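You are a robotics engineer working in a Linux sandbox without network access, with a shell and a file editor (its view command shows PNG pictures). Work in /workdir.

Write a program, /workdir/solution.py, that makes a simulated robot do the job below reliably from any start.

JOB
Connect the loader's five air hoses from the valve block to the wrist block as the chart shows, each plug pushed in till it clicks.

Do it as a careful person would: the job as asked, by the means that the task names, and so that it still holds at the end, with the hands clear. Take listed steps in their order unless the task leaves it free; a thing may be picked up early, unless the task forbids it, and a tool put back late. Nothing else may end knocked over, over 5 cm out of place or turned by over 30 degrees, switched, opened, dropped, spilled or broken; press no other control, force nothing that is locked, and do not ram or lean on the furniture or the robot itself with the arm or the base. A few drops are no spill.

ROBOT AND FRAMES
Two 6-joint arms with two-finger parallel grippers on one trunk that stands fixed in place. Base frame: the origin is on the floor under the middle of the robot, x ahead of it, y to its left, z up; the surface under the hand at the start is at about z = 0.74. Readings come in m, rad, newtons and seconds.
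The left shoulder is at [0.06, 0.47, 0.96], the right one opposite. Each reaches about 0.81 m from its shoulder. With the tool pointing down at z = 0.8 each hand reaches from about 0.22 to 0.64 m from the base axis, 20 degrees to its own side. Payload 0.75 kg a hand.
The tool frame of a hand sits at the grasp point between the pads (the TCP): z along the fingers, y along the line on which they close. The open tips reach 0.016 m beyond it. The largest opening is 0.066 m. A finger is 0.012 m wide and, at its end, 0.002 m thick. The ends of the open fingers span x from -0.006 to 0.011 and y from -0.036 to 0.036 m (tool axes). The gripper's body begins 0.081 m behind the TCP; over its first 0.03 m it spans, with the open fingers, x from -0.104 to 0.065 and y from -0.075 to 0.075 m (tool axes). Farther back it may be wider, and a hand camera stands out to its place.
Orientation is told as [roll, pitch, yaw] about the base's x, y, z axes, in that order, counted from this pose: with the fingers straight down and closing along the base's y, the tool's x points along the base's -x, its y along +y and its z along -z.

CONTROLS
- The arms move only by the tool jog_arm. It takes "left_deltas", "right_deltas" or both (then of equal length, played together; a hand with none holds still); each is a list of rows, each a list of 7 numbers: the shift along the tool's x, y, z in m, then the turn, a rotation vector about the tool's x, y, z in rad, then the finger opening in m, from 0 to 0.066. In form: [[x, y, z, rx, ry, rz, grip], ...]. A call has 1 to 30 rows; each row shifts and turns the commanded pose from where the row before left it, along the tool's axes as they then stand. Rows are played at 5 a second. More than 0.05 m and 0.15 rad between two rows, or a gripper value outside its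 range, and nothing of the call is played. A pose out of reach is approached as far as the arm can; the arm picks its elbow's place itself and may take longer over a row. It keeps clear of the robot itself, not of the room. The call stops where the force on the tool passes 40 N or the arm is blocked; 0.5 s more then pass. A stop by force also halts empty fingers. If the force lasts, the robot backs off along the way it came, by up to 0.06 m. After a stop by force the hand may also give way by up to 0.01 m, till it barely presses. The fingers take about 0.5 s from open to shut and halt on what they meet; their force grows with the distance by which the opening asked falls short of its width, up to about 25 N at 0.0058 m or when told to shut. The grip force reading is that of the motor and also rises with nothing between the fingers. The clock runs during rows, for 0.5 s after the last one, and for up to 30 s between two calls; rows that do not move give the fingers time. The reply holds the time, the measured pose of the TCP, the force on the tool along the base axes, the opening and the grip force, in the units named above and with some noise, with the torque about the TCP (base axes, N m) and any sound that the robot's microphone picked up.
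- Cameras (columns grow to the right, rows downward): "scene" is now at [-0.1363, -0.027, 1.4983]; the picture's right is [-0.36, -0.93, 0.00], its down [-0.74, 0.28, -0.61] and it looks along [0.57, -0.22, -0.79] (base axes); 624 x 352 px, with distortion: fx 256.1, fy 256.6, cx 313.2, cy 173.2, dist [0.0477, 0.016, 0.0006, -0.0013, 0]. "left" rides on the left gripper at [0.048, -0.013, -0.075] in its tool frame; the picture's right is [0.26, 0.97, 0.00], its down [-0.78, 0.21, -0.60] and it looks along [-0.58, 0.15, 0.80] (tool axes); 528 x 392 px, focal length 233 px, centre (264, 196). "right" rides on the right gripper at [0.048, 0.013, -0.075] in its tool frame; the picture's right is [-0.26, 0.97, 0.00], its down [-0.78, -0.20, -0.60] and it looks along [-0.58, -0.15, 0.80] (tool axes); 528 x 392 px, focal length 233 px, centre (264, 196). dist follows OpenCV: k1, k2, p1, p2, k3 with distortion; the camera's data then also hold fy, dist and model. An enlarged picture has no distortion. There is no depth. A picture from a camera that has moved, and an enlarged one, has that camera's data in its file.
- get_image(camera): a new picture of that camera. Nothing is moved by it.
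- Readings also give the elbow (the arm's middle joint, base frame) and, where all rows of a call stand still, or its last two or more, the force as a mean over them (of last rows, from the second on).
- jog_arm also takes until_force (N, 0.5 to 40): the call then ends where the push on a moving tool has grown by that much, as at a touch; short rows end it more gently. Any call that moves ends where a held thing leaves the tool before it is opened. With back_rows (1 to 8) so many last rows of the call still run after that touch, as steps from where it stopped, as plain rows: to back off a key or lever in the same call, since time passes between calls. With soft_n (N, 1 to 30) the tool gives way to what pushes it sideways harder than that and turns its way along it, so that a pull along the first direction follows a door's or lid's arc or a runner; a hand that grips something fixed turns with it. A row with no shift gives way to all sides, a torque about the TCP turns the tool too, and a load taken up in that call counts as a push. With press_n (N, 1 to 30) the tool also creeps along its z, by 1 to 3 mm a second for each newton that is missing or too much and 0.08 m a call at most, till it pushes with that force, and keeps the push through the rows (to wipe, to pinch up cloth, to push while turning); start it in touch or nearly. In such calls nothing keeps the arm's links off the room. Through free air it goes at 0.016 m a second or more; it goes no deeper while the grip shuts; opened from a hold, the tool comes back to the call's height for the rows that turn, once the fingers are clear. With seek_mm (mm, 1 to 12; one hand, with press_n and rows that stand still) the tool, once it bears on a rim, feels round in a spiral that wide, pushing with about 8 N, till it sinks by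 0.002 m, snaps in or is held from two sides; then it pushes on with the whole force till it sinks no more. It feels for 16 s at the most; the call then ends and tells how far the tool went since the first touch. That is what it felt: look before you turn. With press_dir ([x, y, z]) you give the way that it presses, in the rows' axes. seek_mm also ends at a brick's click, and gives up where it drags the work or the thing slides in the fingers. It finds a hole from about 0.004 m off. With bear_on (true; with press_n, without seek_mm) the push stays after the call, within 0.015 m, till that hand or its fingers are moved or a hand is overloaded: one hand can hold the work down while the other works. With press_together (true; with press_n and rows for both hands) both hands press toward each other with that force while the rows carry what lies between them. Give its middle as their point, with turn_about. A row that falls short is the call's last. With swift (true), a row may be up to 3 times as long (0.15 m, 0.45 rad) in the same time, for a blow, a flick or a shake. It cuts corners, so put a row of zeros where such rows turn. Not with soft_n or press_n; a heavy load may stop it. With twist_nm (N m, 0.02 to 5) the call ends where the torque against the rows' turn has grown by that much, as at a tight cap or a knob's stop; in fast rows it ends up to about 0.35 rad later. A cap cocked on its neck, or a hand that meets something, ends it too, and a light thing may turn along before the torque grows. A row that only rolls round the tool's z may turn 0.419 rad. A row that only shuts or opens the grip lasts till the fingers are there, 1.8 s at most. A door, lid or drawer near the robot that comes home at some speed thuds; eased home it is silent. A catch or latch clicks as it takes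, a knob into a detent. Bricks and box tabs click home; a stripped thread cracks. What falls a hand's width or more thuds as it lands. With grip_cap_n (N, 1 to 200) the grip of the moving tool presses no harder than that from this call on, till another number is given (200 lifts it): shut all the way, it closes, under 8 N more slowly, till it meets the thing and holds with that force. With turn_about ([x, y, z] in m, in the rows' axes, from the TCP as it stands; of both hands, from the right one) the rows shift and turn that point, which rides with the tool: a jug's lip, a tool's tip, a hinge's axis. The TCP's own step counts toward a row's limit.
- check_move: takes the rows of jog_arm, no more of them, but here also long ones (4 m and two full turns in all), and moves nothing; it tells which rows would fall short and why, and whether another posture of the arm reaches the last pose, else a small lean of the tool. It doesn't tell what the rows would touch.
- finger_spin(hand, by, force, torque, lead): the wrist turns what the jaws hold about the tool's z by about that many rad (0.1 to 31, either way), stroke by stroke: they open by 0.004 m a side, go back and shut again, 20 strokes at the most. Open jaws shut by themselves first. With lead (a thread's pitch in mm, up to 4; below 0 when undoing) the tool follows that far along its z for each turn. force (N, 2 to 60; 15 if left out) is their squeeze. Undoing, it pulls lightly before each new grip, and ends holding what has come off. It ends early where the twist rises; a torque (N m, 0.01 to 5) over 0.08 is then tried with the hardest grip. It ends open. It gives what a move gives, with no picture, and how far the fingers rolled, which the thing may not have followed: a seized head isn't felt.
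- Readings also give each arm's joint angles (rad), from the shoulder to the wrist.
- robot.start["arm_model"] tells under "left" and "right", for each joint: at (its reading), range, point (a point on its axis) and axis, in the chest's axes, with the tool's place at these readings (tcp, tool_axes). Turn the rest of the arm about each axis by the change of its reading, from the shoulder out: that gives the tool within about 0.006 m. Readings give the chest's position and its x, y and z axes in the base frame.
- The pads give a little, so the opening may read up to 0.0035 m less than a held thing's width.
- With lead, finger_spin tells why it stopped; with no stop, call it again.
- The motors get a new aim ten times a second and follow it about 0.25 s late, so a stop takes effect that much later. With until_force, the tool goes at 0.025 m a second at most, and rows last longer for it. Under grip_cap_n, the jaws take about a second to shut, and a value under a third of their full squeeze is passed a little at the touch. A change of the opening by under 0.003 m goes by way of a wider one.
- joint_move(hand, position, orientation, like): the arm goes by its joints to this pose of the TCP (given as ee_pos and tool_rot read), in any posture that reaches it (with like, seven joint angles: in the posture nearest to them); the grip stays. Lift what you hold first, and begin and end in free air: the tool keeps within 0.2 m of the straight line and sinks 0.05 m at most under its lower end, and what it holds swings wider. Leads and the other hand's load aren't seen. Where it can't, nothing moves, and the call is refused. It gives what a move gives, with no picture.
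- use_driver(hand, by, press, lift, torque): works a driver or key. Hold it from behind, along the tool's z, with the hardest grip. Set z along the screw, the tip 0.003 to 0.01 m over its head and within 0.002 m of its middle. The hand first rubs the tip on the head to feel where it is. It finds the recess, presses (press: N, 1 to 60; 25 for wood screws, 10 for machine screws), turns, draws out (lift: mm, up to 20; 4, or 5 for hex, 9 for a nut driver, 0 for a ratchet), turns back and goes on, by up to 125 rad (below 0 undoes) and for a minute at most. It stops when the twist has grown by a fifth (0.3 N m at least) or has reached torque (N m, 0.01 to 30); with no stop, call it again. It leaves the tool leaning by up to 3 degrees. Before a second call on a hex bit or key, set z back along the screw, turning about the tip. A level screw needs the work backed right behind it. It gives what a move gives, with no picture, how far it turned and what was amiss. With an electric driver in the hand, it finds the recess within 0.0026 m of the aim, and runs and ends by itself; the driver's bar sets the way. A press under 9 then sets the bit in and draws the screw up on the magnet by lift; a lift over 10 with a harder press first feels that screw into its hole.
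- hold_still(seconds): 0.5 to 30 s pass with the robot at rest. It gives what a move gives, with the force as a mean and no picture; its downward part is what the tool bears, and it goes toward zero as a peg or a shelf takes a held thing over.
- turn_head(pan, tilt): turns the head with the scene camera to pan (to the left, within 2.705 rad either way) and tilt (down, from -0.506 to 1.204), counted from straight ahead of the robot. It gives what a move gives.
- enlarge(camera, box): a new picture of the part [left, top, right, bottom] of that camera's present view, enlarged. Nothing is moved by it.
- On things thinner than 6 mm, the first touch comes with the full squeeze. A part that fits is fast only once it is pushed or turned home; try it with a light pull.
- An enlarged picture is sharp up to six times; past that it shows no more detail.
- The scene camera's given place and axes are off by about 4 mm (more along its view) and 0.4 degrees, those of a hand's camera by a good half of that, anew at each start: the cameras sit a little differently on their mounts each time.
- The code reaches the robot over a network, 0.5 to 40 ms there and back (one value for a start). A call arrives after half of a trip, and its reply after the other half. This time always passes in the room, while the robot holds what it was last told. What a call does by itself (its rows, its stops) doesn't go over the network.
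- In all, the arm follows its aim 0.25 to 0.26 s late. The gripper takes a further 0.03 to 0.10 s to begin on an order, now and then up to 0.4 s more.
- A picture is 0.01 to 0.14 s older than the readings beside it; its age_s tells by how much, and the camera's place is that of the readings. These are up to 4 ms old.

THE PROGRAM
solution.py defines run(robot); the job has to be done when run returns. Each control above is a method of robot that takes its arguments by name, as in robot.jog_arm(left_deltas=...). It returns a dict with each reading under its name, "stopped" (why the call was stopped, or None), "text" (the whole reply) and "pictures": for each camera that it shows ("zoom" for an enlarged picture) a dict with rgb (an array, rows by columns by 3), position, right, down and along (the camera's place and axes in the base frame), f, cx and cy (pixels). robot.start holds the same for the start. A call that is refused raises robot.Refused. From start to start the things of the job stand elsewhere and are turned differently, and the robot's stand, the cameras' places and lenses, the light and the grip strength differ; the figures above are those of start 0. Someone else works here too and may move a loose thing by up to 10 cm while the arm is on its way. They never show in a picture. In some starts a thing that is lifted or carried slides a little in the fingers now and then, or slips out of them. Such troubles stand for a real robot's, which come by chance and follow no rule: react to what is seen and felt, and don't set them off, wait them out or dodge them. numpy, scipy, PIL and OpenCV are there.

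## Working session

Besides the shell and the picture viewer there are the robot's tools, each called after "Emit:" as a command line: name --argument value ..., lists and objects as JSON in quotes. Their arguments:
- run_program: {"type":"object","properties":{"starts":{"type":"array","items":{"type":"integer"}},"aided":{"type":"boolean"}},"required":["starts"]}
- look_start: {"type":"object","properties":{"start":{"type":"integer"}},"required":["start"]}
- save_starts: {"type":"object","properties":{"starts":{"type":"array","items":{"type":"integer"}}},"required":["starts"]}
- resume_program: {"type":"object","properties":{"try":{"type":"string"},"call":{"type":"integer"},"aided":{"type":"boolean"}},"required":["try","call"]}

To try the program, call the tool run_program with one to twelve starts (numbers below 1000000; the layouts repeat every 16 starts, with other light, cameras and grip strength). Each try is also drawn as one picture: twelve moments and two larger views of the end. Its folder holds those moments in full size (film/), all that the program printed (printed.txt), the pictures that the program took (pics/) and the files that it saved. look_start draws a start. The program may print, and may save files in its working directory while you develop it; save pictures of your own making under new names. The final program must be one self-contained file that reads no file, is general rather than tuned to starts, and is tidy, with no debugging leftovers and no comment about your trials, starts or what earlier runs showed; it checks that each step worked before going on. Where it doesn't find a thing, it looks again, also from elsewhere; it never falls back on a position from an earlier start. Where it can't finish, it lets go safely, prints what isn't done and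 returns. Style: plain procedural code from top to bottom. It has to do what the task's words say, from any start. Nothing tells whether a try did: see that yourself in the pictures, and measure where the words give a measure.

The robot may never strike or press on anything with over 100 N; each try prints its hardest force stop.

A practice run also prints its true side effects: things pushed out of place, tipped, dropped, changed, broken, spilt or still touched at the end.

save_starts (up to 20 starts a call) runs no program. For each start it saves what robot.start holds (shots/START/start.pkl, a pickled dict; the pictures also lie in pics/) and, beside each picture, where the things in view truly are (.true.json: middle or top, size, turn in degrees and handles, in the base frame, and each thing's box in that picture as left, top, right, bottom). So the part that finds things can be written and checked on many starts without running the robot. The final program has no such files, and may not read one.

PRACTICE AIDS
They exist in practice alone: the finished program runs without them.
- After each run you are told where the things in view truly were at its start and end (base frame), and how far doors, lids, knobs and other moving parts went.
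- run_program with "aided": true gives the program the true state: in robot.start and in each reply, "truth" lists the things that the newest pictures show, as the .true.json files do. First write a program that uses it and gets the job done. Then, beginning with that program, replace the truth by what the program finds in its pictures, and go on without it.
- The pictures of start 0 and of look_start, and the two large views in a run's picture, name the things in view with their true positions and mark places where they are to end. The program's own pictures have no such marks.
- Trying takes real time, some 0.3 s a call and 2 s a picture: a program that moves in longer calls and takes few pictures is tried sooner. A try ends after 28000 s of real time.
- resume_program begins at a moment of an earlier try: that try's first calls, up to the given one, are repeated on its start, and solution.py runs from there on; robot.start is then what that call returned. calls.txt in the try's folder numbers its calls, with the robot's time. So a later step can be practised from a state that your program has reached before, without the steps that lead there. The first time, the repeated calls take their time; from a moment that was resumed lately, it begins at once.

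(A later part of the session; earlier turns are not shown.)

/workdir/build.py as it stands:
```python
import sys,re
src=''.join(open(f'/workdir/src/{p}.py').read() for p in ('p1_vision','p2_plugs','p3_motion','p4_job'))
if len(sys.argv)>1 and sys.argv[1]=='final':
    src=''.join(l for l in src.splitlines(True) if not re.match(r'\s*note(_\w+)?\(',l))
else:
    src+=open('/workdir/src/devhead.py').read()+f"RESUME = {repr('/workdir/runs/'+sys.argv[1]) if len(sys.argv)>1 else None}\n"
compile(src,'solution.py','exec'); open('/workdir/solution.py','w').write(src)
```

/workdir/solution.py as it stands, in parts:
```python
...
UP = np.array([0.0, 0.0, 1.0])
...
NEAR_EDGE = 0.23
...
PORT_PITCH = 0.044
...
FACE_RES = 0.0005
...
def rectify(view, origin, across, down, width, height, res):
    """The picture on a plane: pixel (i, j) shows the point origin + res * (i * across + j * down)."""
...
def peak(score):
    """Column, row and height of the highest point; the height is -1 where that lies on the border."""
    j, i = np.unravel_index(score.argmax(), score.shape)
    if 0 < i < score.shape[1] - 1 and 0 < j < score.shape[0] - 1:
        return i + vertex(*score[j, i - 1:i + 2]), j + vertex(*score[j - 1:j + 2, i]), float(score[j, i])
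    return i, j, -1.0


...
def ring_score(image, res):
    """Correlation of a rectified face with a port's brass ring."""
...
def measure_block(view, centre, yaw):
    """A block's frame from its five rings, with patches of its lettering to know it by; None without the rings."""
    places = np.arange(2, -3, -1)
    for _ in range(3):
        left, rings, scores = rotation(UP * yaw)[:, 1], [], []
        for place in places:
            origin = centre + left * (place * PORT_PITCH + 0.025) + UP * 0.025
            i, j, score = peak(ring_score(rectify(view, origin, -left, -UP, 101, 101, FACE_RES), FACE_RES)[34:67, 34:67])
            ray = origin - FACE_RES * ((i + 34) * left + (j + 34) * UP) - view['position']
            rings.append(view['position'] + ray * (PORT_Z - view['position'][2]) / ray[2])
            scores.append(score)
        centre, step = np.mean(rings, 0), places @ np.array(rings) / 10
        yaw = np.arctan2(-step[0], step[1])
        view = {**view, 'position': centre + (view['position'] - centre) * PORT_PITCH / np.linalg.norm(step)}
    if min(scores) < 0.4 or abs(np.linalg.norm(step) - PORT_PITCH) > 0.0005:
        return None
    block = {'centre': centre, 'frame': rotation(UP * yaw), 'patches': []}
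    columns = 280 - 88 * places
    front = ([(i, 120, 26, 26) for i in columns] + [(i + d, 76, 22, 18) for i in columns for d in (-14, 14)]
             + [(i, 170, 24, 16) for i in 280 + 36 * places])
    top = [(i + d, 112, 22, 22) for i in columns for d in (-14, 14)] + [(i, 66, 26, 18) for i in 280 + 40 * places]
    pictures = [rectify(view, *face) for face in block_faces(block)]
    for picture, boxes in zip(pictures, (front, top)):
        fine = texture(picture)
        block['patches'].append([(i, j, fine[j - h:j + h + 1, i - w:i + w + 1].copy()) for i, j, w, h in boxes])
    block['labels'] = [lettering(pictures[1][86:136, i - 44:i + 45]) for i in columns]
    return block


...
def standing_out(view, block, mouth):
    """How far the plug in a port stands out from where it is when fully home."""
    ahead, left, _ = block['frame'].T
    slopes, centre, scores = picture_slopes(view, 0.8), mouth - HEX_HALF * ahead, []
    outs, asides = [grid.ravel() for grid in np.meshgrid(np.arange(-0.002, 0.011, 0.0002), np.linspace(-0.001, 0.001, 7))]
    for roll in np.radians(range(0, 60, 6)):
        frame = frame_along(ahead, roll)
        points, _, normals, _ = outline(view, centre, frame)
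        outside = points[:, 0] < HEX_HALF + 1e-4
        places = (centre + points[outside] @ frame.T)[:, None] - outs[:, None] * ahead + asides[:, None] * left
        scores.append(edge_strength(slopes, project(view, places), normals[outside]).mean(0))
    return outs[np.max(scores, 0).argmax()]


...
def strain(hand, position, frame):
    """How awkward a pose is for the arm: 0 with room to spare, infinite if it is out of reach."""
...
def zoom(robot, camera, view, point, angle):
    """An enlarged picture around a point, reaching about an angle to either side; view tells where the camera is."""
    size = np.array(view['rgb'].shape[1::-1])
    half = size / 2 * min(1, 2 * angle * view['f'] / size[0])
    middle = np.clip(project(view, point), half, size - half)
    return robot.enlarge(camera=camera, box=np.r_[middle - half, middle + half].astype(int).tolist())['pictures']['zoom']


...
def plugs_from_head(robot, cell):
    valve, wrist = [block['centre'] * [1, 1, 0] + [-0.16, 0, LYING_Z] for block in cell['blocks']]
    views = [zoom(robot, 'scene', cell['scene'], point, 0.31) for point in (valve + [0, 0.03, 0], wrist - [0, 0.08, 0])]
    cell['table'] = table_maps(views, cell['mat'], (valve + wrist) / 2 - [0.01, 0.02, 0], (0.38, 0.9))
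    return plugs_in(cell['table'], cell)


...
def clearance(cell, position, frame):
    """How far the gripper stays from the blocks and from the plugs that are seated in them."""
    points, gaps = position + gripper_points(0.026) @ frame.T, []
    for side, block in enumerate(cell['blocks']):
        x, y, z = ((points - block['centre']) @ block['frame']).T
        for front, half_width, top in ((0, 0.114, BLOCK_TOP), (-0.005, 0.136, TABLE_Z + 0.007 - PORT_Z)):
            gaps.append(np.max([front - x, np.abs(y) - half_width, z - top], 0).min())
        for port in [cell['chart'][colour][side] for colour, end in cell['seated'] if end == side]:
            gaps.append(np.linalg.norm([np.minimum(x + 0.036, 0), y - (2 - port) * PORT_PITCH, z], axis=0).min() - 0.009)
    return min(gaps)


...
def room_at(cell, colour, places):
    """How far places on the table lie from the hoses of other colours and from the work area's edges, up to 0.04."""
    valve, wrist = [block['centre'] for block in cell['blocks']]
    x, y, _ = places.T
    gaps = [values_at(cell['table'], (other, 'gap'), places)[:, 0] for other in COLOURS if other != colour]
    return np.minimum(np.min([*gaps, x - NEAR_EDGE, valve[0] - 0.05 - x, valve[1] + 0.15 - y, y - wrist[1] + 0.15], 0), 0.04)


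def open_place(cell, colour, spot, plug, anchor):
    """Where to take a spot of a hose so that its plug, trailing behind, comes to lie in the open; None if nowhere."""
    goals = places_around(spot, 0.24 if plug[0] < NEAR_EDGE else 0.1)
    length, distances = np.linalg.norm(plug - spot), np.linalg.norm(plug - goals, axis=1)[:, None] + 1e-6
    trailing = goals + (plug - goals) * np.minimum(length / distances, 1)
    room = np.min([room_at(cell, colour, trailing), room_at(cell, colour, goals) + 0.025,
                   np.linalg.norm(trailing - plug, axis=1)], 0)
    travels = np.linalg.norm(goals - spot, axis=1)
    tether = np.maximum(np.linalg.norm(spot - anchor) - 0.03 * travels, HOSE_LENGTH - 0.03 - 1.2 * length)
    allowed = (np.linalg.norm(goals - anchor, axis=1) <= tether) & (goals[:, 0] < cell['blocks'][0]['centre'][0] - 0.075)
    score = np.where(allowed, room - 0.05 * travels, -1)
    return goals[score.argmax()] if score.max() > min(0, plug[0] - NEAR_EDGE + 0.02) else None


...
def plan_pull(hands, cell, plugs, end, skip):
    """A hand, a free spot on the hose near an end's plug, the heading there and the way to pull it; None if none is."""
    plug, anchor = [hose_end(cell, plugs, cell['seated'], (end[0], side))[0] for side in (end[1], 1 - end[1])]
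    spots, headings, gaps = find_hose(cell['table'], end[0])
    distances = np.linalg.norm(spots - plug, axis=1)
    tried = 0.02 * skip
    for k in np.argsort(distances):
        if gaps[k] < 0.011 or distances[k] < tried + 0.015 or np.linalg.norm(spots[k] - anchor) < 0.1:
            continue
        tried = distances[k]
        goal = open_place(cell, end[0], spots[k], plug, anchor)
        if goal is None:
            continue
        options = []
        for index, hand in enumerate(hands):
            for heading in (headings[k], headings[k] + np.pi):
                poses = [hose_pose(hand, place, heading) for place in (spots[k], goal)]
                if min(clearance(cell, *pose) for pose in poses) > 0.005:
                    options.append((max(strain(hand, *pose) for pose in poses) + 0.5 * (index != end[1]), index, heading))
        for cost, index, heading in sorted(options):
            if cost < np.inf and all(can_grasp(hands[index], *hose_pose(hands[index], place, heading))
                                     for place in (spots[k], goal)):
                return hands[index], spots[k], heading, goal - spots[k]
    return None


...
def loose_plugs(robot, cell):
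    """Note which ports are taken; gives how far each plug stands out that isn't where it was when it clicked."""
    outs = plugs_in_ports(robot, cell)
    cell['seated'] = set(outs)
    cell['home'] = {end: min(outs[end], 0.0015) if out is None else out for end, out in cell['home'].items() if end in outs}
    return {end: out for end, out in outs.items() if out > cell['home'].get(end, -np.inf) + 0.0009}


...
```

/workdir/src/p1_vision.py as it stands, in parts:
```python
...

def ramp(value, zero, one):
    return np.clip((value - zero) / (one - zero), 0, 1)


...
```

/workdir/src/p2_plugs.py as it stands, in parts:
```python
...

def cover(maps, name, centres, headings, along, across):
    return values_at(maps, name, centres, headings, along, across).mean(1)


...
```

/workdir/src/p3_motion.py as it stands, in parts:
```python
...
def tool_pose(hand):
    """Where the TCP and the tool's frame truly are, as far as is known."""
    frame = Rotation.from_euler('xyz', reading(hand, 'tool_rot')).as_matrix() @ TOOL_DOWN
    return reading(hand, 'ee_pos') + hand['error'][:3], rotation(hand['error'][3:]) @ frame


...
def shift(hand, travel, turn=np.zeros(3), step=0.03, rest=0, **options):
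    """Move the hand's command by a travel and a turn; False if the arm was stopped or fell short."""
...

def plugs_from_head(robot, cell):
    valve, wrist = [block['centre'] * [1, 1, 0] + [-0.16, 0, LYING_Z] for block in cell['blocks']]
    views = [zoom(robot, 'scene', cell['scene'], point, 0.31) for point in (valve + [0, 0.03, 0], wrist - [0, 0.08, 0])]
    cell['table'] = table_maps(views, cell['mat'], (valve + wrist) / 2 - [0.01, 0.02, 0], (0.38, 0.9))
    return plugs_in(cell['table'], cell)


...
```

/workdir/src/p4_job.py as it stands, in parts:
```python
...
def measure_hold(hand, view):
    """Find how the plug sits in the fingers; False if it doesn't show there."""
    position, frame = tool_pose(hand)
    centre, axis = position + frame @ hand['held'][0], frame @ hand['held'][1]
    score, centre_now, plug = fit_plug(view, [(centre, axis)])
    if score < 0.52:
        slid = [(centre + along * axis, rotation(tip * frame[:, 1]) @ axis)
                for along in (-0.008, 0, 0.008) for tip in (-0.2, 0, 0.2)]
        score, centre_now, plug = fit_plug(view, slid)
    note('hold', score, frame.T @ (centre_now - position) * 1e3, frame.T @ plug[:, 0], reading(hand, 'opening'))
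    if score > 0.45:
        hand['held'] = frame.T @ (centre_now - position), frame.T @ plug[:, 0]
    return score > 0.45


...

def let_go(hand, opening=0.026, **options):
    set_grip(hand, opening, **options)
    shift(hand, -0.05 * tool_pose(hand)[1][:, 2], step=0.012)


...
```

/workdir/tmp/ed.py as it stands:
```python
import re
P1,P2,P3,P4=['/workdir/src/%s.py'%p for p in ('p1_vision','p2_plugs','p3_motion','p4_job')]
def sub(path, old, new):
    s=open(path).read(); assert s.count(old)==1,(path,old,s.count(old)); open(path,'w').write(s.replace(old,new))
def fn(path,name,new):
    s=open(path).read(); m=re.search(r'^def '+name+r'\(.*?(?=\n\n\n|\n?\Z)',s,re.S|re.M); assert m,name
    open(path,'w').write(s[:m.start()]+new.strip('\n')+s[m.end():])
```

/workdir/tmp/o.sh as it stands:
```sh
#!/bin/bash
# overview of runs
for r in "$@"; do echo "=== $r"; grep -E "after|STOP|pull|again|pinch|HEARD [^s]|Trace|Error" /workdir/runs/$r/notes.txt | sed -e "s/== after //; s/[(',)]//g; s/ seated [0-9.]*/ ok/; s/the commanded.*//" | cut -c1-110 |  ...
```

```bash
cd /workdir/tmp; cat > e40.py <<'EOF'
from ed import *
sub(P4,"""    cell['home'] = {end: min(outs[end], 0.0015) if out is None else out for end, out in cell['home'].items() if end in outs}
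""","""    cell['home'] = {end: np.clip(outs[end], np.median(list(outs.values())) - 0.001, 0.0015) if out is None else out
                    for end, out in cell['home'].items() if end in outs}
""")
sub(P1,"""            i, j, score = peak(ring_score(rectify(view, origin, -left, -UP, 101, 101, FACE_RES), FACE_RES)[34:67, 34:67])
""","""            face = rectify(view, origin, -left, -UP, 101, 101, FACE_RES)
            i, j, score = peak(ring_score(face, FACE_RES)[34:67, 34:67])
""")
sub(P2,"""    outs, asides = [grid.ravel() for grid in np.meshgrid(np.arange(-0.002, 0.011, 0.0002), np.linspace(-0.001, 0.001, 7))]
""","""    outs, asides = map(np.ravel, np.meshgrid(np.arange(-0.002, 0.011, 0.0002), np.linspace(-0.001, 0.001, 7)))
""")
sub(P3,"""    views = [zoom(robot, 'scene', cell['scene'], point, 0.31) for point in (valve + [0, 0.03, 0], wrist - [0, 0.08, 0])]
""","""    views = [zoom(robot, 'scene', cell['scene'], point, 0.31) for point in (valve + [0, 0.03, 0], wrist - [0, 0.08, 0])]
""")
sub(P3,"""    return robot.enlarge(camera=camera, box=np.r_[middle - half, middle + half].astype(int).tolist())['pictures']['zoom']
""","""    box = np.r_[middle - half, middle + half].astype(int).tolist()
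    return robot.enlarge(camera=camera, box=box)['pictures']['zoom']
""")
sub(P4,"""            gaps.append(np.linalg.norm([np.minimum(x + 0.036, 0), y - (2 - port) * PORT_PITCH, z], axis=0).min() - 0.009)
""","""            from_axis = np.linalg.norm([np.minimum(x + 0.036, 0), y - (2 - port) * PORT_PITCH, z], axis=0)
            gaps.append(from_axis.min() - 0.009)
""")
sub(P4,"""    return np.minimum(np.min([*gaps, x - NEAR_EDGE, valve[0] - 0.05 - x, valve[1] + 0.15 - y, y - wrist[1] + 0.15], 0), 0.04)
""","""    gaps += [x - NEAR_EDGE, valve[0] - 0.05 - x, valve[1] + 0.15 - y, y - wrist[1] + 0.15]
    return np.minimum(np.min(gaps, 0), 0.04)
""")
sub(P4,"""    allowed = (np.linalg.norm(goals - anchor, axis=1) <= tether) & (goals[:, 0] < cell['blocks'][0]['centre'][0] - 0.075)
""","""    farthest = cell['blocks'][0]['centre'][0] - 0.075
    allowed = (np.linalg.norm(goals - anchor, axis=1) <= tether) & (goals[:, 0] < farthest)
""")
sub(P4,"""                    options.append((max(strain(hand, *pose) for pose in poses) + 0.5 * (index != end[1]), index, heading))
""","""                    cost = max(strain(hand, *pose) for pose in poses) + 0.5 * (index != end[1])
                    options.append((cost, index, heading))
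""")
EOF
python3 e40.py; cd ..; python3 build.py final; awk 'length>120 {print FNR": "length": "$0}' solution.py
cat > tmp/lint.py <<'EOF'
import ast,sys,collections
t=ast.parse(open('/workdir/solution.py').read())
loads=collections.Counter(n.id for n in ast.walk(t) if isinstance(n,ast.Name) and isinstance(n.ctx,ast.Load))
for n in t.body:
    if isinstance(n,ast.FunctionDef):
        if not loads[n.name] and n.name!='run': print('unused fn',n.name)
        st={m.id for m in ast.walk(n) if isinstance(m,ast.Name) and isinstance(m.ctx,ast.Store)}|{a.arg for a in n.args.args}
        ld={m.id for m in ast.walk(n) if isinstance(m,ast.Name) and isinstance(m.ctx,ast.Load)}
        for v in st-ld-{'_'}: print('unused var',n.name,v)
        if not ast.get_docstring(n): print('   nodoc',n.name,end='')
    elif isinstance(n,ast.Assign):
        for x in n.targets:
            if not loads[x.id]: print('unused const',x.id)
    elif isinstance(n,(ast.Import,ast.ImportFrom)):
        for a in n.names:
            if not loads[a.asname or a.name]: print('unused import',a.name)
import builtins
top={n.name for n in t.body if isinstance(n,ast.FunctionDef)}|{m.id for m in ast.walk(t) if isinstance(m,ast.Name) and isinstance(m.ctx,ast.Store)}|{a.arg for m in ast.walk(t) if isinstance(m,ast.arguments) for a in m.args+([m.kwarg] if m.kwarg else [])}|{a.asname or a.name for n in t.body if isinstance(n,(ast.Import,ast.ImportFrom)) for a in n.names}|set(dir(builtins))
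print('\nundefined',set(loads)-top)
EOF
python3 tmp/lint.py
```

```text
   nodoc unit   nodoc rotation   nodoc rotation_vector   nodoc project   nodoc blur   nodoc ramp   nodoc brassiness   nodoc texture   nodoc port_place   nodoc other_end   nodoc cover   nodoc same_plug   nodoc reading   nodoc set_grip   nodoc holds_plugunused var park frame
   nodoc plugs_from_head   nodoc held_view   nodoc let_go   nodoc places_around   nodoc run
undefined {'ridge', 'misfit', 'refusal'}
```

```bash
cd /workdir/tmp; cat > e41.py <<'EOF'
from ed import *
sub(P3,"""    position, frame = tool_pose(hand)
    if position[2] < 0.87:
        shift(hand, UP * (0.89 - position[2]))
""","""    height = tool_pose(hand)[0][2]
    if height < 0.87:
        shift(hand, UP * (0.89 - height))
""")
sub(P3,"""def plugs_from_head(robot, cell):
""","""def plugs_from_head(robot, cell):
    \"\"\"Map the table anew through the head's camera; gives the plugs that lie on it.\"\"\"
""")
sub(P4,"""def let_go(hand, opening=0.026, **options):
""","""def let_go(hand, opening=0.026, **options):
    \"\"\"Open the fingers and draw them back.\"\"\"
""")
sub(P1,"""def ramp(value, zero, one):
""","""def ramp(value, zero, one):
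    \"\"\"A straight rise from 0 to 1 between two values, level beyond them.\"\"\"
""")
sub(P2,"""def cover(maps, name, centres, headings, along, across):
""","""def cover(maps, name, centres, headings, along, across):
    \"\"\"The mean of a map over a grid of points around each centre.\"\"\"
""")
EOF
python3 e41.py; cd ..; cp -r src tmp/src_bak6; python3 build.py
```

```text
(no output)
```

Emit:
run_program --starts '[100,101,102,103,104,105,106,107,108,109,110,111]' --aided true

```text
start 100: the program ran to its end; ended at 526 s after 500 calls; force stops 0; side effects: none; picture: runs/032_start100/film.png
truly, at the start (base frame, m): green air hose middle [0.331, -0.178, 0.743]; green hose plug middle [0.265, 0.043, 0.748], turned 52.0 degrees; green hose plug middle [0.394, -0.399, 0.748], turned 29.0 degrees; blue air hose middle [0.247, -0.016, 0.744]; blue hose plug middle [0.224, 0.214, 0.748], turned 94.0 degrees; blue hose plug middle [0.271, -0.246, 0.748], turned 102.0 degrees; white air hose middle [0.31, -0.014, 0.744]; white hose plug middle [0.284, 0.215, 0.748], turned 59.0 degrees; white hose plug middle [0.31, -0.243, 0.748], turned -100.0 degrees; red air hose middle [0.358, -0.09, 0.744]; red hose plug middle [0.359, 0.141, 0.748], turned 68.0 degrees; red hose plug middle [0.344, -0.32, 0.748], turned -98.0 degrees; yellow air hose middle [0.453, -0.098, 0.743]; yellow hose plug middle [0.47, 0.132, 0.748], turned 51.0 degrees; yellow hose plug middle [0.436, -0.329, 0.748], turned 136.0 degrees; new cartridge middle [0.385, -0.5, 0.77], turned 90.0 degrees
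truly, at the end (base frame, m): green air hose middle [0.416, -0.127, 0.77]; green hose plug middle [0.504, 0.036, 0.785], turned -86.0 degrees; green hose plug middle [0.504, -0.287, 0.784], turned 97.0 degrees; blue air hose middle [0.415, 0.004, 0.779]; blue hose plug middle [0.504, 0.168, 0.785], turned -85.0 degrees; blue hose plug middle [0.504, -0.156, 0.785], turned 102.0 degrees; white air hose middle [0.391, -0.105, 0.762]; white hose plug middle [0.504, -0.008, 0.785], turned -88.0 degrees; white hose plug middle [0.504, -0.2, 0.785], turned 102.0 degrees; red air hose middle [0.402, -0.006, 0.763]; red hose plug middle [0.504, 0.124, 0.784], turned -89.0 degrees; red hose plug middle [0.504, -0.112, 0.785], turned 91.0 degrees; yellow air hose middle [0.418, -0.081, 0.764]; yellow hose plug middle [0.504, 0.08, 0.785], turned 90.0 degrees; yellow hose plug middle [0.504, -0.244, 0.784], turned 103.0 degrees; clamp nut middle [0.415, -0.64, 0.87], turned -90.0 degrees
calls 500 real 1002 seated 10 failed 0 stops 0

start 101: the program ran to its end; ended at 526 s after 487 calls; force stops 0; side effects: none; picture: runs/032_start101/film.png
truly, at the start (base frame, m): green air hose middle [0.263, -0.087, 0.744]; green hose plug middle [0.226, 0.141, 0.748], turned 96.0 degrees; green hose plug middle [0.301, -0.315, 0.748], turned 98.0 degrees; blue air hose middle [0.278, 0.031, 0.744]; blue hose plug middle [0.282, 0.262, 0.748], turned 73.0 degrees; blue hose plug middle [0.27, -0.2, 0.748], turned -94.0 degrees; white air hose middle [0.394, -0.088, 0.746]; white hose plug middle [0.333, 0.135, 0.748], turned 15.0 degrees; white hose plug middle [0.431, -0.315, 0.748], turned -175.0 degrees; red air hose middle [0.367, -0.086, 0.743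]; red hose plug middle [0.39, 0.143, 0.748], turned 28.0 degrees; red hose plug middle [0.369, -0.314, 0.748], turned -178.0 degrees; yellow air hose middle [0.451, 0.034, 0.743]; yellow hose plug middle [0.453, 0.265, 0.748], turned 51.0 degrees; yellow hose plug middle [0.448, -0.197, 0.748], turned 141.0 degrees; new cartridge middle [0.385, -0.45, 0.77], turned 90.0 degrees
truly, at the end (base frame, m): green air hose middle [0.416, -0.076, 0.777]; green hose plug middle [0.504, 0.086, 0.785], turned -89.0 degrees; green hose plug middle [0.504, -0.238, 0.785], turned 91.0 degrees; blue air hose middle [0.416, 0.057, 0.775]; blue hose plug middle [0.504, 0.218, 0.785], turned 89.0 degrees; blue hose plug middle [0.504, -0.106, 0.785], turned -91.0 degrees; white air hose middle [0.39, -0.054, 0.765]; white hose plug middle [0.504, 0.042, 0.785], turned -90.0 degrees; white hose plug middle [0.504, -0.15, 0.785], turned -90.0 degrees; red air hose middle [0.396, 0.055, 0.766]; red hose plug middle [0.504, 0.174, 0.785], turned 90.0 degrees; red hose plug middle [0.504, -0.062, 0.785], turned 92.0 degrees; yellow air hose middle [0.418, -0.032, 0.766]; yellow hose plug middle [0.504, 0.13, 0.785], turned 90.0 degrees; yellow hose plug middle [0.504, -0.194, 0.785], turned 91.0 degrees; clamp nut middle [0.415, -0.59, 0.87], turned -90.0 degrees
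calls 487 real 965 seated 10 failed 0 stops 0

start 102: the program ran to its end; ended at 553 s after 544 calls; force stops 0; side effects: none; picture: runs/032_start102/film.png
truly, at the start (base frame, m): green air hose middle [0.222, -0.058, 0.744]; green hose plug middle [0.231, 0.173, 0.748], turned 84.0 degrees; green hose plug middle [0.214, -0.288, 0.748], turned 118.0 degrees; blue air hose middle [0.273, -0.01, 0.744]; blue hose plug middle [0.274, 0.22, 0.748], turned 95.0 degrees; blue hose plug middle [0.228, -0.234, 0.748], turned 0.0 degrees; white air hose middle [0.302, -0.1, 0.744]; white hose plug middle [0.309, 0.131, 0.748], turned 72.0 degrees; white hose plug middle [0.293, -0.331, 0.748], turned 126.0 degrees; red air hose middle [0.482, -0.182, 0.743]; red hose plug middle [0.478, 0.05, 0.748], turned 35.0 degrees; red hose plug middle [0.486, -0.412, 0.748], turned 128.0 degrees; yellow air hose middle [0.404, -0.002, 0.743]; yellow hose plug middle [0.406, 0.229, 0.748], turned 54.0 degrees; yellow hose plug middle [0.402, -0.233, 0.748], turned 140.0 degrees
truly, at the end (base frame, m): green air hose middle [0.415, -0.126, 0.774]; green hose plug middle [0.504, 0.036, 0.785], turned -87.0 degrees; green hose plug middle [0.504, -0.288, 0.785], turned -95.0 degrees; blue air hose middle [0.415, 0.006, 0.774]; blue hose plug middle [0.504, 0.168, 0.785], turned -90.0 degrees; blue hose plug middle [0.503, -0.156, 0.784], turned -94.0 degrees; white air hose middle [0.391, -0.103, 0.763]; white hose plug middle [0.504, -0.008, 0.785], turned -90.0 degrees; white hose plug middle [0.504, -0.2, 0.785], turned 92.0 degrees; red air hose middle [0.397, 0.004, 0.761]; red hose plug middle [0.504, 0.124, 0.785], turned -89.0 degrees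; red hose plug middle [0.504, -0.112, 0.785], turned 89.0 degrees; yellow air hose middle [0.417, -0.082, 0.768]; yellow hose plug middle [0.504, 0.08, 0.785], turned 72.0 degrees; yellow hose plug middle [0.504, -0.244, 0.785], turned 98.0 degrees; clamp nut middle [0.415, -0.64, 0.87], turned -90.0 degrees
calls 544 real 1043 seated 10 failed 0 stops 0

start 103: the program ran to its end; ended at 658 s after 650 calls; force stops 0; side effects: none; picture: runs/032_start103/film.png
truly, at the start (base frame, m): green air hose middle [0.23, -0.129, 0.744]; green hose plug middle [0.248, -0.36, 0.748], turned 111.0 degrees; blue air hose middle [0.282, -0.105, 0.744]; blue hose plug middle [0.274, 0.126, 0.748], turned 94.0 degrees; blue hose plug middle [0.289, -0.336, 0.748], turned 97.0 degrees; white air hose middle [0.32, -0.176, 0.744]; white hose plug middle [0.316, 0.055, 0.748], turned 69.0 degrees; white hose plug middle [0.323, -0.407, 0.748], turned 107.0 degrees; red air hose middle [0.47, -0.195, 0.743]; red hose plug middle [0.478, 0.036, 0.748], turned 32.0 degrees; red hose plug middle [0.462, -0.426, 0.748], turned 125.0 degrees; yellow air hose middle [0.421, -0.131, 0.743]; yellow hose plug middle [0.421, 0.1, 0.748], turned 55.0 degrees; yellow hose plug middle [0.42, -0.362, 0.748], turned 140.0 degrees; new cartridge middle [0.385, -0.6, 0.77], turned 90.0 degrees; clamp nut middle [0.415, -0.74, 0.87], turned -90.0 degrees
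truly, at the end (base frame, m): green air hose middle [0.415, -0.226, 0.775]; green hose plug middle [0.504, -0.064, 0.785], turned -89.0 degrees; green hose plug middle [0.504, -0.388, 0.785], turned -89.0 degrees; blue air hose middle [0.416, -0.094, 0.772]; blue hose plug middle [0.504, 0.068, 0.785], turned 84.0 degrees; blue hose plug middle [0.504, -0.256, 0.785], turned 90.0 degrees; white air hose middle [0.391, -0.204, 0.762]; white hose plug middle [0.504, -0.108, 0.785], turned 82.0 degrees; white hose plug middle [0.504, -0.3, 0.784], turned 106.0 degrees; red air hose middle [0.397, -0.095, 0.761]; red hose plug middle [0.504, 0.024, 0.785], turned 90.0 degrees; red hose plug middle [0.504, -0.212, 0.784], turned 92.0 degrees; yellow air hose middle [0.417, -0.183, 0.767]; yellow hose plug middle [0.504, -0.021, 0.785], turned 91.0 degrees; yellow hose plug middle [0.504, -0.344, 0.785], turned 91.0 degrees; new cartridge middle [0.385, -0.6, 0.77], turned 90.0 degrees
calls 650 real 1221 seated 10 failed 2 stops 0

start 104: the program ran to its end; ended at 691 s after 695 calls; force stops 0; side effects: none; picture: runs/032_start104/film.png
truly, at the start (base frame, m): green air hose middle [0.217, -0.212, 0.744]; green hose plug middle [0.22, 0.016, 0.748], turned 1.0 degrees; green hose plug middle [0.228, -0.44, 0.748], turned -11.0 degrees; blue air hose middle [0.24, -0.126, 0.745]; blue hose plug middle [0.283, 0.101, 0.748], turned 33.0 degrees; white air hose middle [0.325, -0.188, 0.744]; white hose plug middle [0.322, 0.043, 0.748], turned 69.0 degrees; white hose plug middle [0.328, -0.419, 0.748], turned 107.0 degrees; red air hose middle [0.375, -0.162, 0.743]; red hose plug middle [0.374, 0.069, 0.748], turned 34.0 degrees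; red hose plug middle [0.375, -0.393, 0.748], turned 127.0 degrees; yellow air hose middle [0.457, -0.116, 0.743]; yellow hose plug middle [0.478, 0.114, 0.748], turned 50.0 degrees; yellow hose plug middle [0.436, -0.346, 0.748], turned 135.0 degrees
truly, at the end (base frame, m): green air hose middle [0.414, -0.224, 0.775]; green hose plug middle [0.504, -0.064, 0.785], turned -88.0 degrees; green hose plug middle [0.504, -0.388, 0.784], turned -91.0 degrees; blue air hose middle [0.416, -0.097, 0.775]; blue hose plug middle [0.504, 0.068, 0.785], turned -90.0 degrees; blue hose plug middle [0.504, -0.256, 0.785], turned -90.0 degrees; white air hose middle [0.391, -0.204, 0.762]; white hose plug middle [0.504, -0.108, 0.785], turned -85.0 degrees; white hose plug middle [0.504, -0.3, 0.785], turned 94.0 degrees; red air hose middle [0.398, -0.093, 0.759]; red hose plug middle [0.504, 0.024, 0.785], turned -71.0 degrees; red hose plug middle [0.504, -0.212, 0.785], turned 98.0 degrees; yellow air hose middle [0.418, -0.183, 0.768]; yellow hose plug middle [0.504, -0.02, 0.785], turned 88.0 degrees; yellow hose plug middle [0.504, -0.344, 0.785], turned 90.0 degrees; new cartridge middle [0.385, -0.6, 0.77], turned 90.0 degrees
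calls 695 real 1326 seated 10 failed 3 stops 0

start 105: the program ran to its end; ended at 546 s after 514 calls; force stops 0; side effects: none; picture: runs/032_start105/film.png
truly, at the start (base frame, m): green air hose middle [0.302, -0.151, 0.744]; green hose plug middle [0.264, 0.077, 0.748], turned 78.0 degrees; green hose plug middle [0.339, -0.379, 0.748], turned 116.0 degrees; blue air hose middle [0.255, -0.02, 0.744]; blue hose plug middle [0.245, 0.211, 0.748], turned 95.0 degrees; blue hose plug middle [0.265, -0.25, 0.748], turned 97.0 degrees; white air hose middle [0.437, -0.126, 0.744]; white hose plug middle [0.449, 0.105, 0.748], turned 66.0 degrees; white hose plug middle [0.425, -0.356, 0.748], turned 103.0 degrees; red air hose middle [0.363, -0.024, 0.743]; red hose plug middle [0.36, 0.207, 0.748], turned 35.0 degrees; red hose plug middle [0.366, -0.255, 0.748], turned 128.0 degrees; yellow air hose middle [0.47, -0.063, 0.743]; yellow hose plug middle [0.479, 0.168, 0.748], turned 53.0 degrees; yellow hose plug middle [0.46, -0.294, 0.748], turned 138.0 degrees; hose chart middle [0.724, -0.063, 0.873], turned -88.0 degrees
truly, at the end (base frame, m): green air hose middle [0.416, -0.126, 0.774]; green hose plug middle [0.504, 0.036, 0.785], turned -90.0 degrees; green hose plug middle [0.504, -0.288, 0.785], turned 90.0 degrees; blue air hose middle [0.415, 0.005, 0.773]; blue hose plug middle [0.504, 0.168, 0.785], turned -90.0 degrees; blue hose plug middle [0.504, -0.156, 0.785], turned -93.0 degrees; white air hose middle [0.391, -0.103, 0.761]; white hose plug middle [0.504, -0.008, 0.784], turned 84.0 degrees; white hose plug middle [0.504, -0.2, 0.785], turned -90.0 degrees; red air hose middle [0.396, 0.006, 0.764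]; red hose plug middle [0.504, 0.124, 0.785], turned 67.0 degrees; red hose plug middle [0.504, -0.112, 0.785], turned -109.0 degrees; yellow air hose middle [0.42, -0.082, 0.764]; yellow hose plug middle [0.504, 0.08, 0.785], turned 89.0 degrees; yellow hose plug middle [0.504, -0.244, 0.785], turned 90.0 degrees; clamp nut middle [0.415, -0.64, 0.87], turned -90.0 degrees
calls 514 real 994 seated 10 failed 0 stops 0

start 106: the program ran to its end; ended at 640 s after 611 calls; force stops 0; side effects: none; picture: runs/032_start106/film.png
truly, at the start (base frame, m): green air hose middle [0.297, -0.149, 0.743]; green hose plug middle [0.23, 0.072, 0.748], turned 57.0 degrees; green hose plug middle [0.356, -0.371, 0.748], turned 43.0 degrees; blue air hose middle [0.255, -0.079, 0.745]; blue hose plug middle [0.275, 0.151, 0.748], turned 6.0 degrees; blue hose plug middle [0.242, -0.309, 0.748], turned 171.0 degrees; white air hose middle [0.316, -0.078, 0.745]; white hose plug middle [0.325, 0.153, 0.748], turned 35.0 degrees; white hose plug middle [0.291, -0.307, 0.748], turned -124.0 degrees; red air hose middle [0.448, -0.168, 0.743]; red hose plug middle [0.478, 0.061, 0.748], turned 27.0 degrees; red hose plug middle [0.418, -0.397, 0.748], turned 119.0 degrees; yellow air hose middle [0.412, -0.077, 0.743]; yellow hose plug middle [0.461, 0.149, 0.748], turned 39.0 degrees; yellow hose plug middle [0.362, -0.302, 0.748], turned 129.0 degrees; new cartridge middle [0.385, -0.5, 0.77], turned 90.0 degrees
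truly, at the end (base frame, m): green air hose middle [0.418, -0.121, 0.775]; green hose plug middle [0.504, 0.036, 0.785], turned -90.0 degrees; green hose plug middle [0.504, -0.288, 0.785], turned 92.0 degrees; blue air hose middle [0.415, 0.009, 0.775]; blue hose plug middle [0.504, 0.168, 0.785], turned -90.0 degrees; blue hose plug middle [0.504, -0.156, 0.785], turned -91.0 degrees; white air hose middle [0.39, -0.095, 0.762]; white hose plug middle [0.504, -0.008, 0.785], turned -89.0 degrees; white hose plug middle [0.504, -0.2, 0.785], turned -91.0 degrees; red air hose middle [0.397, 0.007, 0.77]; red hose plug middle [0.503, 0.124, 0.785], turned 92.0 degrees; red hose plug middle [0.504, -0.112, 0.785], turned 114.0 degrees; yellow air hose middle [0.421, -0.09, 0.765]; yellow hose plug middle [0.504, 0.08, 0.785], turned 88.0 degrees; yellow hose plug middle [0.504, -0.244, 0.785], turned 94.0 degrees; clamp nut middle [0.415, -0.64, 0.87], turned -90.0 degrees
calls 611 real 1225 seated 10 failed 8 stops 0

start 107: the program ran to its end; ended at 561 s after 528 calls; force stops 0; side effects: none; picture: runs/032_start107/film.png
truly, at the start (base frame, m): green air hose middle [0.243, -0.035, 0.744]; green hose plug middle [0.24, 0.196, 0.748], turned 69.0 degrees; green hose plug middle [0.245, -0.266, 0.748], turned 107.0 degrees; blue air hose middle [0.281, -0.125, 0.744]; blue hose plug middle [0.273, 0.106, 0.748], turned 94.0 degrees; blue hose plug middle [0.288, -0.356, 0.748], turned 97.0 degrees; white air hose middle [0.327, -0.043, 0.744]; white hose plug middle [0.331, 0.188, 0.748], turned 68.0 degrees; white hose plug middle [0.324, -0.274, 0.748], turned 105.0 degrees; red air hose middle [0.368, -0.067, 0.743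]; red hose plug middle [0.37, 0.164, 0.748], turned 34.0 degrees; red hose plug middle [0.366, -0.298, 0.748], turned 126.0 degrees; yellow air hose middle [0.432, -0.123, 0.743]; yellow hose plug middle [0.453, 0.107, 0.748], turned 49.0 degrees; yellow hose plug middle [0.41, -0.353, 0.748], turned 135.0 degrees; hose chart middle [0.701, -0.104, 0.873], turned -88.0 degrees
truly, at the end (base frame, m): green air hose middle [0.415, -0.126, 0.774]; green hose plug middle [0.504, 0.036, 0.785], turned -88.0 degrees; green hose plug middle [0.504, -0.288, 0.784], turned -94.0 degrees; blue air hose middle [0.416, 0.006, 0.772]; blue hose plug middle [0.504, 0.168, 0.785], turned -85.0 degrees; blue hose plug middle [0.504, -0.156, 0.785], turned 97.0 degrees; white air hose middle [0.391, -0.103, 0.762]; white hose plug middle [0.504, -0.008, 0.785], turned -92.0 degrees; white hose plug middle [0.504, -0.2, 0.784], turned 104.0 degrees; red air hose middle [0.396, 0.005, 0.761]; red hose plug middle [0.504, 0.124, 0.785], turned 49.0 degrees; red hose plug middle [0.504, -0.112, 0.785], turned -121.0 degrees; yellow air hose middle [0.419, -0.082, 0.765]; yellow hose plug middle [0.504, 0.08, 0.785], turned 90.0 degrees; yellow hose plug middle [0.504, -0.244, 0.785], turned 96.0 degrees; clamp nut middle [0.415, -0.64, 0.87], turned -90.0 degrees
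calls 528 real 999 seated 10 failed 0 stops 0

start 108: the program ran to its end; ended at 757 s after 704 calls; force stops 0; side effects: none; picture: runs/032_start108/film.png
truly, at the start (base frame, m): green air hose middle [0.387, -0.136, 0.746]; green hose plug middle [0.459, 0.082, 0.748], turned -114.0 degrees; green hose plug middle [0.333, -0.36, 0.748], turned 151.0 degrees; blue air hose middle [0.244, -0.013, 0.744]; blue hose plug middle [0.221, 0.217, 0.748], turned 98.0 degrees; blue hose plug middle [0.266, -0.243, 0.748], turned 100.0 degrees; white air hose middle [0.321, -0.01, 0.744]; white hose plug middle [0.318, 0.221, 0.748], turned 88.0 degrees; white hose plug middle [0.323, -0.241, 0.748], turned 99.0 degrees; red air hose middle [0.352, 0.052, 0.744]; red hose plug middle [0.36, 0.283, 0.748], turned 63.0 degrees; red hose plug middle [0.309, -0.173, 0.748], turned -106.0 degrees; yellow air hose middle [0.423, -0.055, 0.744]; yellow hose plug middle [0.448, 0.173, 0.748], turned 167.0 degrees; yellow hose plug middle [0.396, -0.283, 0.748], turned 147.0 degrees; new cartridge middle [0.385, -0.45, 0.77], turned 90.0 degrees
truly, at the end (base frame, m): green air hose middle [0.417, -0.072, 0.775]; green hose plug middle [0.504, 0.086, 0.785], turned 89.0 degrees; green hose plug middle [0.504, -0.238, 0.785], turned 94.0 degrees; blue air hose middle [0.415, 0.056, 0.775]; blue hose plug middle [0.504, 0.218, 0.785], turned -87.0 degrees; blue hose plug middle [0.504, -0.106, 0.785], turned 90.0 degrees; white air hose middle [0.394, -0.072, 0.763]; white hose plug middle [0.504, 0.042, 0.785], turned -90.0 degrees; white hose plug middle [0.504, -0.15, 0.784], turned -95.0 degrees; red air hose middle [0.396, 0.056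, 0.762]; red hose plug middle [0.504, 0.174, 0.784], turned -86.0 degrees; red hose plug middle [0.504, -0.062, 0.785], turned -90.0 degrees; yellow air hose middle [0.418, -0.033, 0.762]; yellow hose plug middle [0.504, 0.129, 0.785], turned 92.0 degrees; yellow hose plug middle [0.504, -0.194, 0.785], turned 93.0 degrees; clamp nut middle [0.415, -0.59, 0.87], turned -90.0 degrees
calls 704 real 1391 seated 11 failed 1 stops 0

start 109: the program ran to its end; ended at 636 s after 633 calls; force stops 0; side effects: none; picture: runs/032_start109/film.png
truly, at the start (base frame, m): blue air hose middle [0.261, -0.047, 0.744]; blue hose plug middle [0.252, 0.184, 0.748], turned 94.0 degrees; blue hose plug middle [0.269, -0.278, 0.748], turned 97.0 degrees; white air hose middle [0.317, -0.103, 0.744]; white hose plug middle [0.305, 0.128, 0.748], turned 72.0 degrees; white hose plug middle [0.329, -0.334, 0.748], turned 109.0 degrees; red air hose middle [0.436, -0.156, 0.743]; red hose plug middle [0.451, 0.075, 0.748], turned 30.0 degrees; red hose plug middle [0.42, -0.386, 0.748], turned 123.0 degrees; yellow air hose middle [0.349, -0.036, 0.743]; yellow hose plug middle [0.309, 0.192, 0.748], turned 65.0 degrees; yellow hose plug middle [0.389, -0.263, 0.748], turned 150.0 degrees; new cartridge middle [0.385, -0.5, 0.77], turned 90.0 degrees; hose chart middle [0.716, -0.013, 0.873], turned -90.0 degrees
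truly, at the end (base frame, m): green air hose middle [0.415, -0.126, 0.775]; green hose plug middle [0.504, 0.036, 0.785], turned -89.0 degrees; green hose plug middle [0.504, -0.288, 0.785], turned -91.0 degrees; blue air hose middle [0.416, 0.006, 0.774]; blue hose plug middle [0.504, 0.168, 0.785], turned -85.0 degrees; blue hose plug middle [0.504, -0.156, 0.785], turned 91.0 degrees; white air hose middle [0.39, -0.102, 0.763]; white hose plug middle [0.504, -0.008, 0.785], turned -89.0 degrees; white hose plug middle [0.504, -0.2, 0.785], turned -91.0 degrees; red air hose middle [0.397, 0.004, 0.761]; red hose plug middle [0.504, 0.124, 0.785], turned 89.0 degrees; red hose plug middle [0.504, -0.112, 0.785], turned 121.0 degrees; yellow air hose middle [0.417, -0.082, 0.769]; yellow hose plug middle [0.504, 0.08, 0.785], turned -81.0 degrees; yellow hose plug middle [0.504, -0.244, 0.785], turned 91.0 degrees; clamp nut middle [0.415, -0.64, 0.87], turned -90.0 degrees
calls 633 real 1139 seated 10 failed 3 stops 0

start 110: the program ran to its end; ended at 597 s after 563 calls; force stops 0; side effects: none; picture: runs/032_start110/film.png
truly, at the start (base frame, m): green air hose middle [0.244, -0.059, 0.744]; green hose plug middle [0.252, 0.172, 0.748], turned 67.0 degrees; green hose plug middle [0.237, -0.29, 0.748], turned 104.0 degrees; blue air hose middle [0.286, -0.084, 0.744]; blue hose plug middle [0.288, 0.147, 0.748], turned 92.0 degrees; blue hose plug middle [0.285, -0.315, 0.748], turned 94.0 degrees; white air hose middle [0.33, -0.06, 0.744]; white hose plug middle [0.33, 0.171, 0.748], turned 62.0 degrees; white hose plug middle [0.33, -0.291, 0.748], turned 110.0 degrees; red air hose middle [0.445, -0.16, 0.743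]; red hose plug middle [0.458, 0.071, 0.748], turned 39.0 degrees; red hose plug middle [0.437, -0.391, 0.748], turned 94.0 degrees; yellow air hose middle [0.471, -0.057, 0.744]; yellow hose plug middle [0.469, 0.174, 0.748], turned 99.0 degrees; yellow hose plug middle [0.467, -0.288, 0.748], turned 100.0 degrees; new cartridge middle [0.385, -0.5, 0.77], turned 90.0 degrees
truly, at the end (base frame, m): green air hose middle [0.415, -0.127, 0.776]; green hose plug middle [0.504, 0.036, 0.785], turned -90.0 degrees; green hose plug middle [0.504, -0.288, 0.785], turned -90.0 degrees; blue air hose middle [0.416, 0.006, 0.773]; blue hose plug middle [0.504, 0.168, 0.785], turned -91.0 degrees; blue hose plug middle [0.504, -0.156, 0.785], turned 95.0 degrees; white air hose middle [0.391, -0.104, 0.763]; white hose plug middle [0.504, -0.007, 0.785], turned -92.0 degrees; white hose plug middle [0.504, -0.2, 0.785], turned 95.0 degrees; red air hose middle [0.398, 0.005, 0.761]; red hose plug middle [0.504, 0.124, 0.785], turned 88.0 degrees; red hose plug middle [0.504, -0.112, 0.785], turned 93.0 degrees; yellow air hose middle [0.417, -0.081, 0.769]; yellow hose plug middle [0.504, 0.08, 0.785], turned 89.0 degrees; yellow hose plug middle [0.504, -0.244, 0.785], turned 91.0 degrees; clamp nut middle [0.415, -0.64, 0.87], turned -90.0 degrees
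calls 563 real 1095 seated 10 failed 2 stops 0

start 111: the program ran to its end; ended at 589 s after 580 calls; force stops 0; side effects: none; picture: runs/032_start111/film.png
truly, at the start (base frame, m): green air hose middle [0.223, -0.065, 0.744]; green hose plug middle [0.231, 0.166, 0.748], turned 67.0 degrees; blue air hose middle [0.275, -0.092, 0.744]; blue hose plug middle [0.275, 0.139, 0.748], turned 92.0 degrees; blue hose plug middle [0.274, -0.323, 0.748], turned 95.0 degrees; white air hose middle [0.323, -0.048, 0.744]; white hose plug middle [0.313, 0.182, 0.748], turned 71.0 degrees; white hose plug middle [0.333, -0.279, 0.748], turned 109.0 degrees; red air hose middle [0.462, -0.121, 0.743]; red hose plug middle [0.469, 0.11, 0.748], turned 33.0 degrees; red hose plug middle [0.455, -0.351, 0.748], turned 125.0 degrees; yellow air hose middle [0.415, -0.097, 0.743]; yellow hose plug middle [0.411, 0.134, 0.748], turned 56.0 degrees; yellow hose plug middle [0.419, -0.328, 0.748], turned 141.0 degrees; new cartridge middle [0.385, -0.5, 0.77], turned 90.0 degrees
truly, at the end (base frame, m): green air hose middle [0.414, -0.126, 0.776]; green hose plug middle [0.504, 0.036, 0.785], turned -89.0 degrees; green hose plug middle [0.504, -0.288, 0.784], turned -90.0 degrees; blue air hose middle [0.416, 0.007, 0.774]; blue hose plug middle [0.504, 0.168, 0.785], turned -88.0 degrees; blue hose plug middle [0.504, -0.156, 0.785], turned 90.0 degrees; white air hose middle [0.39, -0.106, 0.764]; white hose plug middle [0.504, -0.008, 0.785], turned -90.0 degrees; white hose plug middle [0.504, -0.2, 0.785], turned 95.0 degrees; red air hose middle [0.397, 0.007, 0.761]; red hose plug middle [0.504, 0.124, 0.785], turned 89.0 degrees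; red hose plug middle [0.504, -0.112, 0.785], turned 91.0 degrees; yellow air hose middle [0.417, -0.082, 0.769]; yellow hose plug middle [0.504, 0.08, 0.785], turned 68.0 degrees; yellow hose plug middle [0.504, -0.244, 0.785], turned 92.0 degrees; clamp nut middle [0.415, -0.64, 0.87], turned -90.0 degrees
calls 580 real 1098 seated 10 failed 1 stops 0
```

```bash
cd /workdir; python3 tmp/f.py runs/032_* | cut -c1-170; tmp/o.sh 032_start108; grep "ports" runs/032_start108/notes.txt | cut -c1-120; grep "ports" runs/032_start102/notes.txt | tail -4;  grep "ports" runs/032_start106/notes.txt | tail -3
```

```text
032_start100

032_start101

032_start102

032_start103
  [143] (yellow, 0) left p26 r-8 close [0.58, 0.57] part [] grip [0.0159] z [21] sc 0.63 base 21 room 14.3 push 0  lay
  [599] (green, 1) right p14 r-16 close [0.54, 0.61] part [] grip [0.0145] z [16, 15, 14, 15, 15, 15, 14, 15, 15] sc 0.55 base 13 room 6.88 push 0  lay
032_start104
  [52] (yellow, 0) left p26 r-16 close [0.50, 0.51] part [] grip [0.0141] z [21] sc 0.59 base 21 room 15.0 push 0  lay
  [415] (blue, 1) right p26 r-24 close [0.49] part [] grip [] z [] sc 0.00 base  room  push 0  
  [640] (blue, 0) left p26 r24 close [0.57, 0.62] part [] grip [0.0142] z [24] sc 0.59 base 17 room 15.8 push 0  lay
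032_start105

032_start106
  [70] (yellow, 0) left p20 r-24 close [0.46] part [] grip [] z [] sc 0.00 base  room  push 0  
  [130] (yellow, 0) left p20 r-24 close [0.47] part [] grip [] z [] sc 0.00 base  room  push 0  
  [191] (yellow, 0) left p20 r-24 close [0.49] part [] grip [] z [] sc 0.00 base  room  push 0  
  [269] (yellow, 0) left p20 r-24 close [0.46] part [] grip [] z [] sc 0.00 base  room  push 0  
  [326] (yellow, 0) left p20 r-24 close [0.51] part [] grip [] z [] sc 0.00 base  room  push 0  
  [384] (yellow, 0) left p20 r-24 close [0.47] part [] grip [] z [] sc 0.00 base  room  push 0  
  [444] (yellow, 0) left p20 r-24 close [0.47] part [] grip [] z [] sc 0.00 base  room  push 0  
  [454] (yellow, 0) left p20 r-24 close [0.49] part [] grip [] z [] sc 0.00 base  room  push 0  
032_start107

032_start108
  [138] (green, 1) right p26 r0 close [0.52, 0.50] part [] grip [0.0161] z [14] sc 0.63 base 14 room 9.30 push 0  
  [499] pull ('green', 0) right (arr
  [527] again ('white', 0) 0.5825 [ 
  [632] pull ('green', 0) right (arr
032_start109
  [134] (red, 1) right p26 r0 close [0.51, 0.57] part [0.032] grip [0.0] z [] sc 0.00 base  room  push 0  
  [527] (green, 1) right p26 r-24 close [0.55] part [] grip [] z [] sc 0.00 base  room  push 0  
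  [582] (green, 1) right p26 r-32 close [0.52, 0.50] part [] grip [0.0141] z [23] sc 0.54 base 13 room 10.4 push 0  lay
032_start110
  [96] (yellow, 1) right p26 r0 close [0.54, 0.51] part [] grip [0.0162] z [25] sc 0.57 base 25 room 17.1 push 0  lay
  [461] (green, 1) right p26 r-24 close [0.52, 0.58] part [] grip [0.0142] z [26] sc 0.53 base 18 room 5.26 push 0  lay
032_start111
  [449] (green, 1) right p20 r-24 close [0.59, 0.60] part [] grip [0.014] z [21] sc 0.57 base 15 room 13.2 push 0  lay
=== 032_start108
[58] yellow 0 ok;[104] yellow 1 ok;[138] green 1 FAILED 148.9;[182] white 0 ok;[238] green 1 ok;[283] white 1 ok;[330] red 0 ok;[375] red 1 ok;[435] blue 0 ok;[482] blue 1 ok;[499] pull green 0 right array[ 0.381 -0.065  0.748] np.float641.0471975511965976 array[-0.09 -0.07  0.  ];[513] pinched 0.0045 5.6;[514] pulled 0.0045 4.7 [ 1.   2.1 -3.2];[515] HEARD pop;[515] pulled 0.0045 5.1 [ 9.1  7.6 -3.2];[516] pulled 0.0045 5.3 [8.7 6.6 2.3];[527] again white 0 0.5825 [ 0.355 -0.566 -0.021];[615] white 1 ok;[632] pull green 0 right array[ 0.309 -0.089  0.748] np.float640.9424777960769379 array[-0.05 -0.    0.  ];[646] pinched 0.0047 5.6;[647] pulled 0.0047 4.8 [ 0.8  4.  -3.9];[648] pulled 0.0047 4.8 [ 4.2  5.6 -3.8];[649] pulled 0.0047 5.4 [ 2.6 -0.2  3.1];[698] green 0 ok;
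[17] ports 
[62] ports y0 1.4
[108] ports y0 1.4 y1 0.6
[141] ports y0 1.2 y1 0.6
[186] ports y0 1.2 w0 0.0 y1 0.4
[242] ports y0 1.4 w0 0.2 y1 0.6 g1 0.6
[287] ports y0 1.4 w0 0.0 y1 0.6 g1 0.6 w1 0.2
[334] ports r0 1.4 y0 1.2 w0 0.0 y1 0.6 g1 0.6 w1 0.2
[379] ports r0 0.8 y0 1.4 w0 0.0 r1 0.4 y1 0.6 g1 0.6 w1 0.2
[439] ports b0 0.8 r0 0.8 y0 1.2 w0 0.0 r1 0.4 y1 0.4 g1 0.6 w1 0.2
[486] ports b0 0.0 r0 0.8 y0 1.4 w0 0.0 b1 0.0 r1 0.4 y1 0.4 g1 0.6 w1 0.2
[522] ports b0 0.6 r0 0.8 y0 0.4 w0 1.8 b1 0.0 r1 -0.2 y1 0.4 g1 0.4
[551] ports b0 0.8 r0 0.8 y0 0.4 w0 0.0 b1 -0.2 r1 -0.2 y1 0.6 g1 0.4
[619] ports b0 0.2 r0 0.8 y0 0.4 w0 0.0 b1 0.0 r1 0.4 y1 0.4 g1 0.4 w1 0.8
[655] ports b0 0.2 r0 0.8 y0 0.4 w0 0.0 b1 -0.2 r1 0.4 y1 0.6 g1 0.4 w1 0.8
[702] ports b0 0.2 r0 0.8 y0 0.6 g0 0.0 w0 0.0 b1 -0.2 r1 0.4 y1 0.4 g1 0.4 w1 0.6
[704] ports b0 0.2 r0 0.8 y0 0.4 g0 -0.2 w0 0.0 b1 0.0 r1 0.4 y1 0.6 g1 0.4 w1 0.6
[404] ports b0 -1.0 r0 -0.2 y0 0.2 w0 0.0 b1 1.4 r1 -0.8 y1 0.4 w1 0.0
[476] ports b0 -1.0 r0 -0.2 y0 0.2 w0 0.2 b1 1.4 r1 -0.8 y1 0.4 g1 1.0 w1 0.0
[542] ports b0 -0.8 r0 -0.2 y0 0.0 g0 0.6 w0 0.0 b1 1.4 r1 -0.8 y1 0.4 g1 0.8 w1 0.0
[544] ports b0 -1.0 r0 -0.2 y0 0.2 g0 0.6 w0 0.0 b1 1.4 r1 -0.8 y1 0.4 g1 0.6 w1 0.0
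[561] ports b0 -0.6 r0 0.0 g0 -0.8 w0 0.6 b1 0.2 r1 0.4 y1 0.4 g1 0.2 w1 0.2
[609] ports b0 -0.6 r0 -1.4 y0 0.4 g0 -0.4 w0 0.4 b1 0.2 r1 0.4 y1 0.2 g1 0.2 w1 0.4
[611] ports b0 -0.6 r0 -1.4 y0 0.4 g0 -0.2 w0 0.4 b1 0.2 r1 0.4 y1 0.2 g1 0.2 w1 0.4
```

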